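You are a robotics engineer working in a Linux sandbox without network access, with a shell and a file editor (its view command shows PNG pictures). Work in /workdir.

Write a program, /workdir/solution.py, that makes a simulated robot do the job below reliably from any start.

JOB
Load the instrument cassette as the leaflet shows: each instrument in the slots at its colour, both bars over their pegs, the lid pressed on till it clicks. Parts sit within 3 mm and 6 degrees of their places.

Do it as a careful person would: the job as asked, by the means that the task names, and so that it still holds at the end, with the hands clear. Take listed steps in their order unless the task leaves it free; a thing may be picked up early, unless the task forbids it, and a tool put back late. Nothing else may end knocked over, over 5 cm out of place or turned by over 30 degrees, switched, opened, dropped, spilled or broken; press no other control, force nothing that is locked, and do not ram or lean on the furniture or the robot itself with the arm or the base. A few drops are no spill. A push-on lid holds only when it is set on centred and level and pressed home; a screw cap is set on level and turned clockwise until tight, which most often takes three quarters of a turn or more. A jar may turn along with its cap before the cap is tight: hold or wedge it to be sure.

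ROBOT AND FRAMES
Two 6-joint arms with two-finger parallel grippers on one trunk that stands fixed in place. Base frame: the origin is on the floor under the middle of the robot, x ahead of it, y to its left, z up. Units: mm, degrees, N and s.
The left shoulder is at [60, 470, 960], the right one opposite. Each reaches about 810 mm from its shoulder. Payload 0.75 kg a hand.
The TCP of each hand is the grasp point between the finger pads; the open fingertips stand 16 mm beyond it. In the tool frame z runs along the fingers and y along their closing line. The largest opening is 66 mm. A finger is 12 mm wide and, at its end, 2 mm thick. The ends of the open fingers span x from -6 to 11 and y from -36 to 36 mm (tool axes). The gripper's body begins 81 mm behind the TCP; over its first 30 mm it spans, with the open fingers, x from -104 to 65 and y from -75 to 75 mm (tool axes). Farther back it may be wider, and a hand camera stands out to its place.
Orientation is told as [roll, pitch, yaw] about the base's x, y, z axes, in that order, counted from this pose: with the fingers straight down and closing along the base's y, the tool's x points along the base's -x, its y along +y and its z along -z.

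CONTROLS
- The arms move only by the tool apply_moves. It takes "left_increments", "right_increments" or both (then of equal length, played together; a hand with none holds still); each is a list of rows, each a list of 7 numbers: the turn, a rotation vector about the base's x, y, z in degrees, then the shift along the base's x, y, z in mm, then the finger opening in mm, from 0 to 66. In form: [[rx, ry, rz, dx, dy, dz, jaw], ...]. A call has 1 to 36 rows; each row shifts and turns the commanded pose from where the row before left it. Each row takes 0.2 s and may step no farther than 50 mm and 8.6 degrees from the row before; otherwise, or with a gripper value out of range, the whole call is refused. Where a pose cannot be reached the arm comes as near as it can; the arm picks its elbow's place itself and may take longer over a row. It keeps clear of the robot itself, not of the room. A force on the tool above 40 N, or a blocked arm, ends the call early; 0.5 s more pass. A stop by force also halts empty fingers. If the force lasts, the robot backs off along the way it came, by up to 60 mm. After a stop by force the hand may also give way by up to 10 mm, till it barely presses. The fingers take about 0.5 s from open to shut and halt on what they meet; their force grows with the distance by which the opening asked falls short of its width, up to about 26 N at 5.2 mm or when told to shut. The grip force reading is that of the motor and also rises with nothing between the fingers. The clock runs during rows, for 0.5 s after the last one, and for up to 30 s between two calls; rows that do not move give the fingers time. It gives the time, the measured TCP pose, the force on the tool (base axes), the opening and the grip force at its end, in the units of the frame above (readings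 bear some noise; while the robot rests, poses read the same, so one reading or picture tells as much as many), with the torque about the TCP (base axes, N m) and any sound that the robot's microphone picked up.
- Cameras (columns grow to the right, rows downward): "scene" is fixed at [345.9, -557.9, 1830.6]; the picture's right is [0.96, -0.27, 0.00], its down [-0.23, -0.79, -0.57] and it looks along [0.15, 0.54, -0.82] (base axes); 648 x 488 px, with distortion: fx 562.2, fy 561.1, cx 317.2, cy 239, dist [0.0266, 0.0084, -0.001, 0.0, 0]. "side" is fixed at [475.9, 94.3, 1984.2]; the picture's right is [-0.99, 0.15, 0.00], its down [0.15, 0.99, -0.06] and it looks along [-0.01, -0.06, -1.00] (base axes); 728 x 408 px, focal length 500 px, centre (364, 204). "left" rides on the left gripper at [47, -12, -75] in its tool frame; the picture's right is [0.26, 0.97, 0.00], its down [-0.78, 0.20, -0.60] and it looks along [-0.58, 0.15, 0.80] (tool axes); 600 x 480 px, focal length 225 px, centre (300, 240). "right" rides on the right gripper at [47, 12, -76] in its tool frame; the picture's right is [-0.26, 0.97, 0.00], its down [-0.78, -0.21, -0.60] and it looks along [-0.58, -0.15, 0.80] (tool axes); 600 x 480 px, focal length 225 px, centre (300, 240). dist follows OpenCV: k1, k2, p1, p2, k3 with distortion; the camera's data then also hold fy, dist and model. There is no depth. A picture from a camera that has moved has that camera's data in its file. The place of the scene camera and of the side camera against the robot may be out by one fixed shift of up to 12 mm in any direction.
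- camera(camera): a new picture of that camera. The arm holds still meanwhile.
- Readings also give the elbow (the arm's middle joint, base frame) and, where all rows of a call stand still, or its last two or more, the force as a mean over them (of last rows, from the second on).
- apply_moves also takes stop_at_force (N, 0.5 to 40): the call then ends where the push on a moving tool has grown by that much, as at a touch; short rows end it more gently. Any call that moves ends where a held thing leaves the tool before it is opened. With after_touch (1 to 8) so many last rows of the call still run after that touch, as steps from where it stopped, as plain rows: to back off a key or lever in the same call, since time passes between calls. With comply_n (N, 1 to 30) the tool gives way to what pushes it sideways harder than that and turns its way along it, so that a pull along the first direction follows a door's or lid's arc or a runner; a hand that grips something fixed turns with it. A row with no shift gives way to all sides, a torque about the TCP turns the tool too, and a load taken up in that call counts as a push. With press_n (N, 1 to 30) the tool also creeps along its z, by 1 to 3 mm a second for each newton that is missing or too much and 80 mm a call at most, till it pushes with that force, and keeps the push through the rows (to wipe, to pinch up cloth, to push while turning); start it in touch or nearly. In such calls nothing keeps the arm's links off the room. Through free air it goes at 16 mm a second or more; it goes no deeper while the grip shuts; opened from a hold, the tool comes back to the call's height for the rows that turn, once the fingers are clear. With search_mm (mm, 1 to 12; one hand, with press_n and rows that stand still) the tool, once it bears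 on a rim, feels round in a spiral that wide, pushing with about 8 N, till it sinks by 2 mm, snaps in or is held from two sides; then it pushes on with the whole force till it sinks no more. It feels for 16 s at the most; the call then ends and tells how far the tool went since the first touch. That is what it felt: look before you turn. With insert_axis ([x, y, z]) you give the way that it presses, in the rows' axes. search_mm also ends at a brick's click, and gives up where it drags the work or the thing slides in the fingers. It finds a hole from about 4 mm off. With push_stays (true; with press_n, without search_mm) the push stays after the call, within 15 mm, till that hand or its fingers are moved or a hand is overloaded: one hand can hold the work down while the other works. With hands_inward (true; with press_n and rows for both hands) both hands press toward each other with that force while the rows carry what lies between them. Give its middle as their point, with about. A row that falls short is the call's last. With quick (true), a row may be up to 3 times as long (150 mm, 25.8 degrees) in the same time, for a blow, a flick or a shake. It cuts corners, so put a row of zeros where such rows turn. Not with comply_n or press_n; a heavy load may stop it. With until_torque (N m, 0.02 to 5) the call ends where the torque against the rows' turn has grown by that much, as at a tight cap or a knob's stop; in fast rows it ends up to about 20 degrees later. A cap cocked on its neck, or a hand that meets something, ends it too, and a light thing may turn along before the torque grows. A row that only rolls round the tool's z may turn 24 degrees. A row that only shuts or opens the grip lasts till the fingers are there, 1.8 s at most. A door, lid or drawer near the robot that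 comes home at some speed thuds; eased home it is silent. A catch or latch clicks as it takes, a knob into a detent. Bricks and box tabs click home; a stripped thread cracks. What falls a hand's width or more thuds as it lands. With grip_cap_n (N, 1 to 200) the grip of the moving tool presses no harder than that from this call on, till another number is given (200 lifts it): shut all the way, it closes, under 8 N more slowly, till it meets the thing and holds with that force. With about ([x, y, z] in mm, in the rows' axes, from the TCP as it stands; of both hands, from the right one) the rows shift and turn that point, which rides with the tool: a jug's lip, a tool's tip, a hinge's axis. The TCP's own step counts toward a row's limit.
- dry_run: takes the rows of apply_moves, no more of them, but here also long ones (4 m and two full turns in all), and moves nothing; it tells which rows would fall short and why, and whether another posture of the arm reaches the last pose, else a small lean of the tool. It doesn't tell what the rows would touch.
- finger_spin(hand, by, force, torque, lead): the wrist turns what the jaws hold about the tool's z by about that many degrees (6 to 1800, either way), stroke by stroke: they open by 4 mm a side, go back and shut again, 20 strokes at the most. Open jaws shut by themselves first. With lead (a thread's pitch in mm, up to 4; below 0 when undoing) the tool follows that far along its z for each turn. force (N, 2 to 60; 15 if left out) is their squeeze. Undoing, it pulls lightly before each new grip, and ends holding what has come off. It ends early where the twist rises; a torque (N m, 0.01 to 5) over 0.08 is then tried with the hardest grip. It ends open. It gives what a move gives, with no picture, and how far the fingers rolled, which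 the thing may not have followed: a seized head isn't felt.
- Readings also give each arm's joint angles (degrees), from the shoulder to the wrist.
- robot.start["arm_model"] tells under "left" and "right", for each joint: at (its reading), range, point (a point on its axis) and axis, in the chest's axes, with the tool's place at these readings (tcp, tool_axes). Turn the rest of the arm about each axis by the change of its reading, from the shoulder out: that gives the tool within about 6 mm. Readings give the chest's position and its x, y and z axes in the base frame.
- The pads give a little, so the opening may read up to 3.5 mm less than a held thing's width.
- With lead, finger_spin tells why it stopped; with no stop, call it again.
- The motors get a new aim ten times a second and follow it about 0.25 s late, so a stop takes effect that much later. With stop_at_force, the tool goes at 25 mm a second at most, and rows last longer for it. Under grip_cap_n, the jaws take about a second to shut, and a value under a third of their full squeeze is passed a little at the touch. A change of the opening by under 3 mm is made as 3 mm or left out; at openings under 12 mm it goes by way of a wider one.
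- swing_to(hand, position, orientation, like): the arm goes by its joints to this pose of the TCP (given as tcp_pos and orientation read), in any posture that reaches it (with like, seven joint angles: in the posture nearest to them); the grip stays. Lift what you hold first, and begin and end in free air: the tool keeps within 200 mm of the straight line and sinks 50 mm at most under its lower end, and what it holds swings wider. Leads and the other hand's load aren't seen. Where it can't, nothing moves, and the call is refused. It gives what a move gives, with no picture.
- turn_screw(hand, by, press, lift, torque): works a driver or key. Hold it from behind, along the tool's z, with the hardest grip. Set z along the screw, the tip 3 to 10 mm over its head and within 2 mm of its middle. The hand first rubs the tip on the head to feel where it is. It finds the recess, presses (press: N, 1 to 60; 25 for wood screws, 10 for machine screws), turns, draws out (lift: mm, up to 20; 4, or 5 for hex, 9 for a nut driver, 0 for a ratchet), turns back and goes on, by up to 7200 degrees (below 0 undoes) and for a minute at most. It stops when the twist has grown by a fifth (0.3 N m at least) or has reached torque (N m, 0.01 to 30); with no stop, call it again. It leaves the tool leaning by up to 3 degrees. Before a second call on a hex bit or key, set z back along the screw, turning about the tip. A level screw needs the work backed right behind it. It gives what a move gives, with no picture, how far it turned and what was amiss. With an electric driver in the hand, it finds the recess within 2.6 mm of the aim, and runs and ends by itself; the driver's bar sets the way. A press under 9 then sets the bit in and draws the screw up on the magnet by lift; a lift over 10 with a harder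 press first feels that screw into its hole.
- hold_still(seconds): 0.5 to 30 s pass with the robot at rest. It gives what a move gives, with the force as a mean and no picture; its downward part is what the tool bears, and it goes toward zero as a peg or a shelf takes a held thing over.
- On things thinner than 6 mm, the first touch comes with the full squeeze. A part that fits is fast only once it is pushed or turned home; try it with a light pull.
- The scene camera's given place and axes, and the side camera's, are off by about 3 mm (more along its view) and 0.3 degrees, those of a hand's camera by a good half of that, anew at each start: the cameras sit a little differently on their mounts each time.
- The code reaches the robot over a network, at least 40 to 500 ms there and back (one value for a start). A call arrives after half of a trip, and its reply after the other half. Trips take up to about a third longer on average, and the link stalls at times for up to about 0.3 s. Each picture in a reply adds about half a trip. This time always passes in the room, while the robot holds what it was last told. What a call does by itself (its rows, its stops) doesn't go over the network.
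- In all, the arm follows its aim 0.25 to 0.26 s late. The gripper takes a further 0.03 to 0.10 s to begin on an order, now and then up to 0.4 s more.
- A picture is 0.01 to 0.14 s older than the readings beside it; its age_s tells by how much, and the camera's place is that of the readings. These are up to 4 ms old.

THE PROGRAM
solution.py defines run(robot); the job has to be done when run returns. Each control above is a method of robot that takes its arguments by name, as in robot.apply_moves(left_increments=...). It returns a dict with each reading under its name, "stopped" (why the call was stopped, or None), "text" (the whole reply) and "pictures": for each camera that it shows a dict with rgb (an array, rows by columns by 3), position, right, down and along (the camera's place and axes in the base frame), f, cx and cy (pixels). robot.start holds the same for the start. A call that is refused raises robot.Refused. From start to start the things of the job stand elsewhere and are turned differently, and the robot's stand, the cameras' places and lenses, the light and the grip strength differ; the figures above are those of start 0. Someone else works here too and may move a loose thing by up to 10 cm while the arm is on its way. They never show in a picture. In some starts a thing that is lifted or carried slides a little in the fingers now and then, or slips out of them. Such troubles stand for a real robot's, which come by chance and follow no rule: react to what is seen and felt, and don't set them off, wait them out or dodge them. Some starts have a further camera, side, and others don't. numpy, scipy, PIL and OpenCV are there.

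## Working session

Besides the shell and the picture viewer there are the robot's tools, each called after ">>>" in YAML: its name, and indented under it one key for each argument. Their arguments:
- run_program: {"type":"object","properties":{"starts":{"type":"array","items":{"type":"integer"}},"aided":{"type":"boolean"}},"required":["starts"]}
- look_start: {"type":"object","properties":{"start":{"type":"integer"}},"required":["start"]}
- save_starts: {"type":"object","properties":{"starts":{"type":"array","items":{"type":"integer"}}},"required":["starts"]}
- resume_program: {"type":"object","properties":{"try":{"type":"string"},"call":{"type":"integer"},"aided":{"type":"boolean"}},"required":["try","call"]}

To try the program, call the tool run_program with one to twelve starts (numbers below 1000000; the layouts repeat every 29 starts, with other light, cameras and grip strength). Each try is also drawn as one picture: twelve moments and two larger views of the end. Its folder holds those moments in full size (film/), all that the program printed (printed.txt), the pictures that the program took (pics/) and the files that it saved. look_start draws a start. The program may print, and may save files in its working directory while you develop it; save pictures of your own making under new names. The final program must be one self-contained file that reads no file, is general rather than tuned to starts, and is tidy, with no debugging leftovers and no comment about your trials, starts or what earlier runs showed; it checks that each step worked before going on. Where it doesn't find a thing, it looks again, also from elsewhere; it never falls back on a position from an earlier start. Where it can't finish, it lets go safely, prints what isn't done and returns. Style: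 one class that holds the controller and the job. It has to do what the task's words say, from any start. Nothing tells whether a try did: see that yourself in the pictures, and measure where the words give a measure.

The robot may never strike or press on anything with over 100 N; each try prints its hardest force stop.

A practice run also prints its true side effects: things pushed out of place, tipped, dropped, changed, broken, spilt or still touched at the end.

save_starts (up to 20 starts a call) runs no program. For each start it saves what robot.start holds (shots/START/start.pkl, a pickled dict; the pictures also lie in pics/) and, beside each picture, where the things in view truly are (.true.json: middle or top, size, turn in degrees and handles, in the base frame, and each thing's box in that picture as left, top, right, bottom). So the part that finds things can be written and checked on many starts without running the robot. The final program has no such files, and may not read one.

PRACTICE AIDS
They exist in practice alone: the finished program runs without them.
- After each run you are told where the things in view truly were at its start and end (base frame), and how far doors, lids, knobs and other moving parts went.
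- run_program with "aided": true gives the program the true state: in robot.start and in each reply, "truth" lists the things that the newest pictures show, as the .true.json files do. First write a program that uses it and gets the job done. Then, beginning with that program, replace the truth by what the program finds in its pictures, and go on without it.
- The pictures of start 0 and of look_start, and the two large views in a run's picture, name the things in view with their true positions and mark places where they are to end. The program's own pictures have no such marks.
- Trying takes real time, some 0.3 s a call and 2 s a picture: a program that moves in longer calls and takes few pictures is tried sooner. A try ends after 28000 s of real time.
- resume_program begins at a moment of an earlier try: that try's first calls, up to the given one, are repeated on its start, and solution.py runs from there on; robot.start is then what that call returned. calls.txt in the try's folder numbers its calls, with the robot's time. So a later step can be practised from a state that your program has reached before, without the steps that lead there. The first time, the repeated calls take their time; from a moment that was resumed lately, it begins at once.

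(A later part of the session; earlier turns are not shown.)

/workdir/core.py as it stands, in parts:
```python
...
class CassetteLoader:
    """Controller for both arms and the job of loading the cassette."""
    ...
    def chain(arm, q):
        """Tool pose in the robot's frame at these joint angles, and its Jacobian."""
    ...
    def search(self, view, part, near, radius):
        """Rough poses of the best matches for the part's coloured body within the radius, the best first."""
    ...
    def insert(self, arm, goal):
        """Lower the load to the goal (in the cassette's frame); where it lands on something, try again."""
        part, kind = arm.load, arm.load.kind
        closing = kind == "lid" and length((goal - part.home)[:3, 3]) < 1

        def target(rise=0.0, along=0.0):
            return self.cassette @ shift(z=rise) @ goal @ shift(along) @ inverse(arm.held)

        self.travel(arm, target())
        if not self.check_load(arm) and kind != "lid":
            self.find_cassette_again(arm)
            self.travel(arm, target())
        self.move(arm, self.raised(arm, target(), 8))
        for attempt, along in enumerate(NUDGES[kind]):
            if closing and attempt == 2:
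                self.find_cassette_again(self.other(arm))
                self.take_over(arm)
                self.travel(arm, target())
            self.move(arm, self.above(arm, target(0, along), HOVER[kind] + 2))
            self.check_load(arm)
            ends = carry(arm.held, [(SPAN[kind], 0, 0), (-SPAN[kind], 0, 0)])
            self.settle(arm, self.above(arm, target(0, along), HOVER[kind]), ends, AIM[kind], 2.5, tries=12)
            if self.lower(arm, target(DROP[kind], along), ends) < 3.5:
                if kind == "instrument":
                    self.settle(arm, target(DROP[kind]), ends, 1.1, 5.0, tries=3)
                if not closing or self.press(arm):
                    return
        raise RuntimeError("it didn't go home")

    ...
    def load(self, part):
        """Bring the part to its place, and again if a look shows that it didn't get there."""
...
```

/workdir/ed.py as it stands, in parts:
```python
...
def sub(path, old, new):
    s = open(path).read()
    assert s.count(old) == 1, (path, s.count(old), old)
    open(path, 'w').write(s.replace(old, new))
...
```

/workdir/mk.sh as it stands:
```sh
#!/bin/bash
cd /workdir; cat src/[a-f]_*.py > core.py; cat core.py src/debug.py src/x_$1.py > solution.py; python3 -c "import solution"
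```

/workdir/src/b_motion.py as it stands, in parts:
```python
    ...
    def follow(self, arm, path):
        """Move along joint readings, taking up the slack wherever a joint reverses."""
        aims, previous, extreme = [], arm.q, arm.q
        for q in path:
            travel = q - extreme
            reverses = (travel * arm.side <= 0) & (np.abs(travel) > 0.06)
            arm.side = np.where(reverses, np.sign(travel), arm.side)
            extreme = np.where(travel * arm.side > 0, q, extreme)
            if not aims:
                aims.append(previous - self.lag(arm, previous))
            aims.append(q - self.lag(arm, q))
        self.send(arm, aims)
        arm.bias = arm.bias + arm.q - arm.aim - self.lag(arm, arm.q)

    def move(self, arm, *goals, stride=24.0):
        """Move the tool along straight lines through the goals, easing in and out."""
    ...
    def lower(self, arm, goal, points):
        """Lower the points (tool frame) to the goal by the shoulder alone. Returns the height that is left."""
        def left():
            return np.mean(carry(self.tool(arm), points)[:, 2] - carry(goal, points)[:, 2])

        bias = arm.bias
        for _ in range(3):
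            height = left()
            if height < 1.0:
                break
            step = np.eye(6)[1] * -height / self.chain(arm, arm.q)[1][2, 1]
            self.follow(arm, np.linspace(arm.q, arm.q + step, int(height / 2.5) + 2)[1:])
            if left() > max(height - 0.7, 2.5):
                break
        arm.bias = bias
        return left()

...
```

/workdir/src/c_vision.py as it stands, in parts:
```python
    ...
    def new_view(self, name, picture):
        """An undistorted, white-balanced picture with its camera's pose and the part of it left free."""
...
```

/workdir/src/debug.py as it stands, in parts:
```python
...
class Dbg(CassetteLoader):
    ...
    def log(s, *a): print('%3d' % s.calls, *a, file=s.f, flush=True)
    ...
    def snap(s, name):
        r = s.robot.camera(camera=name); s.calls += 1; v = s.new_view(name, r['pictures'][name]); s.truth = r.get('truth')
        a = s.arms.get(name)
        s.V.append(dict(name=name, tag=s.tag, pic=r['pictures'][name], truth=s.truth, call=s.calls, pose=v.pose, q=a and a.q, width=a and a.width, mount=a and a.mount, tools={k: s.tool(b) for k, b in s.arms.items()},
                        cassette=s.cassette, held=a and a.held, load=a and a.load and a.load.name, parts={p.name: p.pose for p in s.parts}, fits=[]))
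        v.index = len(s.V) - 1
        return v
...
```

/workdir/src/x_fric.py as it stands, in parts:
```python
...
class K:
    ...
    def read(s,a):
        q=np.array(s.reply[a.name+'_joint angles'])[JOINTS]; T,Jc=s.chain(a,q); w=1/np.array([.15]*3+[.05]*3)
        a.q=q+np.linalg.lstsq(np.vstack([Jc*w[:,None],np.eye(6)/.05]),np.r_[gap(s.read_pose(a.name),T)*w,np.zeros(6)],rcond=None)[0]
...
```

>>> run_program:
  starts: [81,75,88,91,92,93]

```text
start 81: the program ran to its end; ended at 722 s after 374 calls; force stops 0; side effects: none; picture: runs/023_start81/film.png
truly, at the start (base frame, mm): blue mirror middle [560.0, 302.0, 925.0], turned -89.0 degrees; red explorer middle [544.0, 395.0, 925.0], turned -89.0 degrees; green scaler middle [546.0, 240.0, 925.0], turned -89.0 degrees; yellow excavator middle [545.0, 364.0, 925.0], turned -89.0 degrees; purple plugger middle [546.0, 271.0, 925.0], turned -89.0 degrees; orange burnisher middle [545.0, 333.0, 925.0], turned -89.0 degrees; retaining bar middle [690.0, 308.0, 921.0], turned -89.0 degrees; retaining bar middle [692.0, 108.0, 921.0], turned -89.0 degrees; cassette lid middle [525.0, -142.0, 920.0], turned 177.0 degrees; instrument cassette middle [547.0, 114.0, 927.0], turned -89.0 degrees; instrument board middle [587.0, 102.0, 914.0], turned -89.0 degrees
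truly, at the end (base frame, mm): blue mirror middle [561.0, 176.0, 926.0], turned -89.0 degrees; red explorer middle [547.0, 151.0, 926.0], turned -89.0 degrees; green scaler middle [546.0, 126.0, 926.0], turned -89.0 degrees; yellow excavator middle [547.0, 101.0, 926.0], turned -90.0 degrees; purple plugger middle [547.0, 76.0, 926.0], turned -90.0 degrees; orange burnisher middle [548.0, 51.0, 926.0], turned -89.0 degrees; retaining bar middle [581.0, 114.0, 936.0], turned -90.0 degrees; retaining bar middle [513.0, 113.0, 936.0], turned -89.0 degrees; cassette lid middle [547.0, 114.0, 953.0], turned -89.0 degrees; instrument cassette middle [547.0, 114.0, 927.0], turned -89.0 degrees
ok sec 0.3 -0.8 c227 p10
ok lid 0.2 -0.2 c299 p10
The cassette is loaded and closed.

start 75: the program ran to its end; ended at 620 s after 300 calls; force stops 0; side effects: none; picture: runs/023_start75/film.png
truly, at the start (base frame, mm): blue mirror middle [524.0, 248.0, 925.0], turned -96.0 degrees; red explorer middle [519.0, 342.0, 925.0], turned -96.0 degrees; green scaler middle [503.0, 188.0, 925.0], turned -96.0 degrees; yellow excavator middle [516.0, 311.0, 925.0], turned -96.0 degrees; purple plugger middle [506.0, 218.0, 925.0], turned -96.0 degrees; orange burnisher middle [513.0, 280.0, 925.0], turned -96.0 degrees; retaining bar middle [654.0, 238.0, 921.0], turned -96.0 degrees; retaining bar middle [633.0, 39.0, 921.0], turned -96.0 degrees; cassette lid middle [487.0, -160.0, 922.0], turned -96.0 degrees
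truly, at the end (base frame, mm): blue mirror middle [510.0, 123.0, 926.0], turned -96.0 degrees; red explorer middle [492.0, 99.0, 926.0], turned -96.0 degrees; green scaler middle [490.0, 75.0, 926.0], turned -96.0 degrees; yellow excavator middle [487.0, 50.0, 926.0], turned -96.0 degrees; purple plugger middle [485.0, 24.0, 926.0], turned -96.0 degrees; orange burnisher middle [483.0, 0.0, 926.0], turned -96.0 degrees; retaining bar middle [524.0, 59.0, 936.0], turned -96.0 degrees; retaining bar middle [455.0, 65.0, 936.0], turned -96.0 degrees; cassette lid middle [489.0, 62.0, 953.0], turned -96.0 degrees; folded scrub top middle [728.0, -457.0, 929.0], turned -95.0 degrees; folded scrub top middle [734.0, -453.0, 909.0], turned -97.0 degrees; instrument cassette middle [489.0, 62.0, 927.0], turned -96.0 degrees
The cassette is loaded and closed.

start 88: the program ran to its end; ended at 605 s after 333 calls; force stops 0; side effects: none; picture: runs/023_start88/film.png
truly, at the start (base frame, mm): blue mirror middle [445.0, 290.0, 925.0], turned -82.0 degrees; red explorer middle [417.0, 380.0, 925.0], turned -82.0 degrees; green scaler middle [439.0, 227.0, 925.0], turned -82.0 degrees; yellow excavator middle [421.0, 350.0, 925.0], turned -82.0 degrees; purple plugger middle [434.0, 258.0, 925.0], turned -82.0 degrees; orange burnisher middle [426.0, 319.0, 925.0], turned -82.0 degrees; retaining bar middle [573.0, 313.0, 921.0], turned -82.0 degrees; retaining bar middle [601.0, 115.0, 921.0], turned -82.0 degrees; cassette lid middle [508.0, -114.0, 922.0], turned -82.0 degrees; instrument cassette middle [457.0, 101.0, 927.0], turned -82.0 degrees; instrument board middle [498.0, 95.0, 914.0], turned -82.0 degrees
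truly, at the end (base frame, mm): blue mirror middle [462.0, 165.0, 926.0], turned -82.0 degrees; red explorer middle [451.0, 139.0, 926.0], turned -82.0 degrees; green scaler middle [455.0, 115.0, 926.0], turned -82.0 degrees; yellow excavator middle [457.0, 89.0, 926.0], turned -82.0 degrees; purple plugger middle [462.0, 65.0, 926.0], turned -82.0 degrees; orange burnisher middle [465.0, 40.0, 926.0], turned -82.0 degrees; retaining bar middle [490.0, 107.0, 936.0], turned -82.0 degrees; retaining bar middle [423.0, 96.0, 936.0], turned -82.0 degrees; cassette lid middle [457.0, 102.0, 953.0], turned -82.0 degrees; rumpled scrub top middle [645.0, 603.0, 944.0], its own corners (two of the hem, then the upper outer ends) [[666.0, 511.0, 903.0], [624.0, 611.0, 902.0], [784.0, 542.0, 912.0], [595.0, 526.0, 901.0]], the middle of its top edge [661.0, 717.0, 905.0], 12% lying open; instrument cassette middle [457.0, 102.0, 927.0], turned -82.0 degrees; instrument board middle [498.0, 95.0, 914.0], turned -82.0 degrees
ok lid 0.6 0.3 c256 p10
The cassette is loaded and closed.

start 91: the program ran to its end; ended at 580 s after 325 calls; force stops 0; side effects: none; picture: runs/023_start91/film.png
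truly, at the start (base frame, mm): blue mirror middle [445.0, 305.0, 925.0], turned -78.0 degrees; red explorer middle [412.0, 393.0, 925.0], turned -78.0 degrees; green scaler middle [444.0, 241.0, 925.0], turned -78.0 degrees; yellow excavator middle [418.0, 362.0, 925.0], turned -78.0 degrees; purple plugger middle [437.0, 271.0, 925.0], turned -78.0 degrees; orange burnisher middle [424.0, 332.0, 925.0], turned -78.0 degrees; retaining bar middle [572.0, 336.0, 921.0], turned -78.0 degrees; retaining bar middle [613.0, 140.0, 921.0], turned -78.0 degrees; cassette lid middle [535.0, -95.0, 922.0], turned -78.0 degrees; instrument cassette middle [470.0, 117.0, 927.0], turned -78.0 degrees; instrument board middle [512.0, 114.0, 914.0], turned -78.0 degrees
truly, at the end (base frame, mm): blue mirror middle [471.0, 181.0, 926.0], turned -78.0 degrees; red explorer middle [462.0, 154.0, 926.0], turned -78.0 degrees; green scaler middle [466.0, 129.0, 926.0], turned -78.0 degrees; yellow excavator middle [473.0, 105.0, 926.0], turned -78.0 degrees; purple plugger middle [477.0, 81.0, 926.0], turned -79.0 degrees; orange burnisher middle [482.0, 56.0, 926.0], turned -78.0 degrees; retaining bar middle [503.0, 125.0, 936.0], turned -78.0 degrees; retaining bar middle [436.0, 110.0, 936.0], turned -78.0 degrees; cassette lid middle [470.0, 117.0, 953.0], turned -78.0 degrees; rumpled scrub top middle [624.0, 630.0, 944.0], its own corners (two of the hem, then the upper outer ends) [[652.0, 540.0, 903.0], [604.0, 636.0, 902.0], [767.0, 578.0, 912.0], [580.0, 550.0, 901.0]], the middle of its top edge [633.0, 745.0, 905.0], 12% lying open; instrument cassette middle [470.0, 117.0, 927.0], turned -78.0 degrees; instrument board middle [511.0, 114.0, 914.0], turned -78.0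 degrees
ok sec 0.4 -0.8 c211 p6
ok lid 0.3 -0.1 c258 p10
The cassette is loaded and closed.

start 92: the program ran to its end; ended at 717 s after 370 calls; force stops 0; side effects: none; picture: runs/023_start92/film.png
truly, at the start (base frame, mm): blue mirror middle [432.0, 302.0, 925.0], turned -78.0 degrees; red explorer middle [398.0, 390.0, 925.0], turned -78.0 degrees; green scaler middle [431.0, 239.0, 925.0], turned -78.0 degrees; yellow excavator middle [405.0, 360.0, 925.0], turned -78.0 degrees; purple plugger middle [425.0, 269.0, 925.0], turned -78.0 degrees; orange burnisher middle [411.0, 329.0, 925.0], turned -78.0 degrees; retaining bar middle [559.0, 334.0, 921.0], turned -78.0 degrees; retaining bar middle [602.0, 139.0, 921.0], turned -78.0 degrees; cassette lid middle [526.0, -97.0, 922.0], turned -78.0 degrees; instrument cassette middle [459.0, 115.0, 927.0], turned -78.0 degrees; instrument board middle [500.0, 112.0, 914.0], turned -78.0 degrees; rumpled scrub top middle [609.0, 629.0, 944.0], its own corners (two of the hem, then the upper outer ends) [[637.0, 539.0, 903.0], [588.0, 635.0, 902.0], [752.0, 578.0, 912.0], [566.0, 549.0, 901.0]], the middle of its top edge [617.0, 744.0, 905.0], 12% lying open
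truly, at the end (base frame, mm): blue mirror middle [459.0, 179.0, 926.0], turned -78.0 degrees; red explorer middle [450.0, 152.0, 926.0], turned -78.0 degrees; green scaler middle [455.0, 128.0, 926.0], turned -78.0 degrees; yellow excavator middle [460.0, 103.0, 926.0], turned -78.0 degrees; purple plugger middle [466.0, 78.0, 926.0], turned -78.0 degrees; orange burnisher middle [471.0, 54.0, 926.0], turned -78.0 degrees; retaining bar middle [491.0, 123.0, 936.0], turned -78.0 degrees; retaining bar middle [425.0, 108.0, 936.0], turned -78.0 degrees; cassette lid middle [458.0, 115.0, 953.0], turned -78.0 degrees; rumpled scrub top middle [609.0, 629.0, 944.0], its own corners (two of the hem, then the upper outer ends) [[637.0, 539.0, 903.0], [588.0, 635.0, 902.0], [752.0, 578.0, 912.0], [566.0, 549.0, 901.0]], the middle of its top edge [617.0, 744.0, 905.0], 12% lying open; instrument cassette middle [458.0, 115.0, 927.0], turned -78.0 degrees; instrument board middle [500.0, 112.0, 914.0], turned -78.0 degrees
ok fir 0.4 -0.4 c188 p10
ok lid 0.2 -0.0 c295 p10
The cassette is loaded and closed.

start 93: the program ran to its end; ended at 680 s after 371 calls; force stops 0; side effects: none; picture: runs/023_start93/film.png
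truly, at the start (base frame, mm): blue mirror middle [430.0, 292.0, 925.0], turned -80.0 degrees; red explorer middle [400.0, 381.0, 925.0], turned -80.0 degrees; green scaler middle [426.0, 228.0, 925.0], turned -80.0 degrees; yellow excavator middle [405.0, 351.0, 925.0], turned -80.0 degrees; purple plugger middle [421.0, 259.0, 925.0], turned -80.0 degrees; orange burnisher middle [410.0, 320.0, 925.0], turned -80.0 degrees; retaining bar middle [557.0, 318.0, 921.0], turned -80.0 degrees; retaining bar middle [591.0, 121.0, 921.0], turned -80.0 degrees; cassette lid middle [504.0, -111.0, 922.0], turned -80.0 degrees; instrument cassette middle [447.0, 103.0, 927.0], turned -80.0 degrees; instrument board middle [489.0, 98.0, 914.0], turned -80.0 degrees
truly, at the end (base frame, mm): blue mirror middle [451.0, 168.0, 926.0], turned -80.0 degrees; red explorer middle [441.0, 141.0, 926.0], turned -80.0 degrees; green scaler middle [444.0, 116.0, 926.0], turned -80.0 degrees; yellow excavator middle [449.0, 91.0, 926.0], turned -81.0 degrees; purple plugger middle [452.0, 67.0, 926.0], turned -80.0 degrees; orange burnisher middle [457.0, 42.0, 926.0], turned -80.0 degrees; retaining bar middle [480.0, 110.0, 936.0], turned -80.0 degrees; retaining bar middle [413.0, 98.0, 936.0], turned -80.0 degrees; cassette lid middle [447.0, 104.0, 953.0], turned -80.0 degrees; rumpled scrub top middle [621.0, 610.0, 944.0], its own corners (two of the hem, then the upper outer ends) [[645.0, 519.0, 903.0], [601.0, 617.0, 902.0], [762.0, 553.0, 912.0], [574.0, 532.0, 901.0]], the middle of its top edge [635.0, 724.0, 905.0], 12% lying open; instrument cassette middle [447.0, 104.0, 927.0], turned -80.0 degrees; instrument board middle [489.0, 99.0, 914.0], turned -80.0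 degrees
ok sec 0.6 -0.3 c236 p6
ok lid 0.4 -0.1 c290 p10
The cassette is loaded and closed.
```

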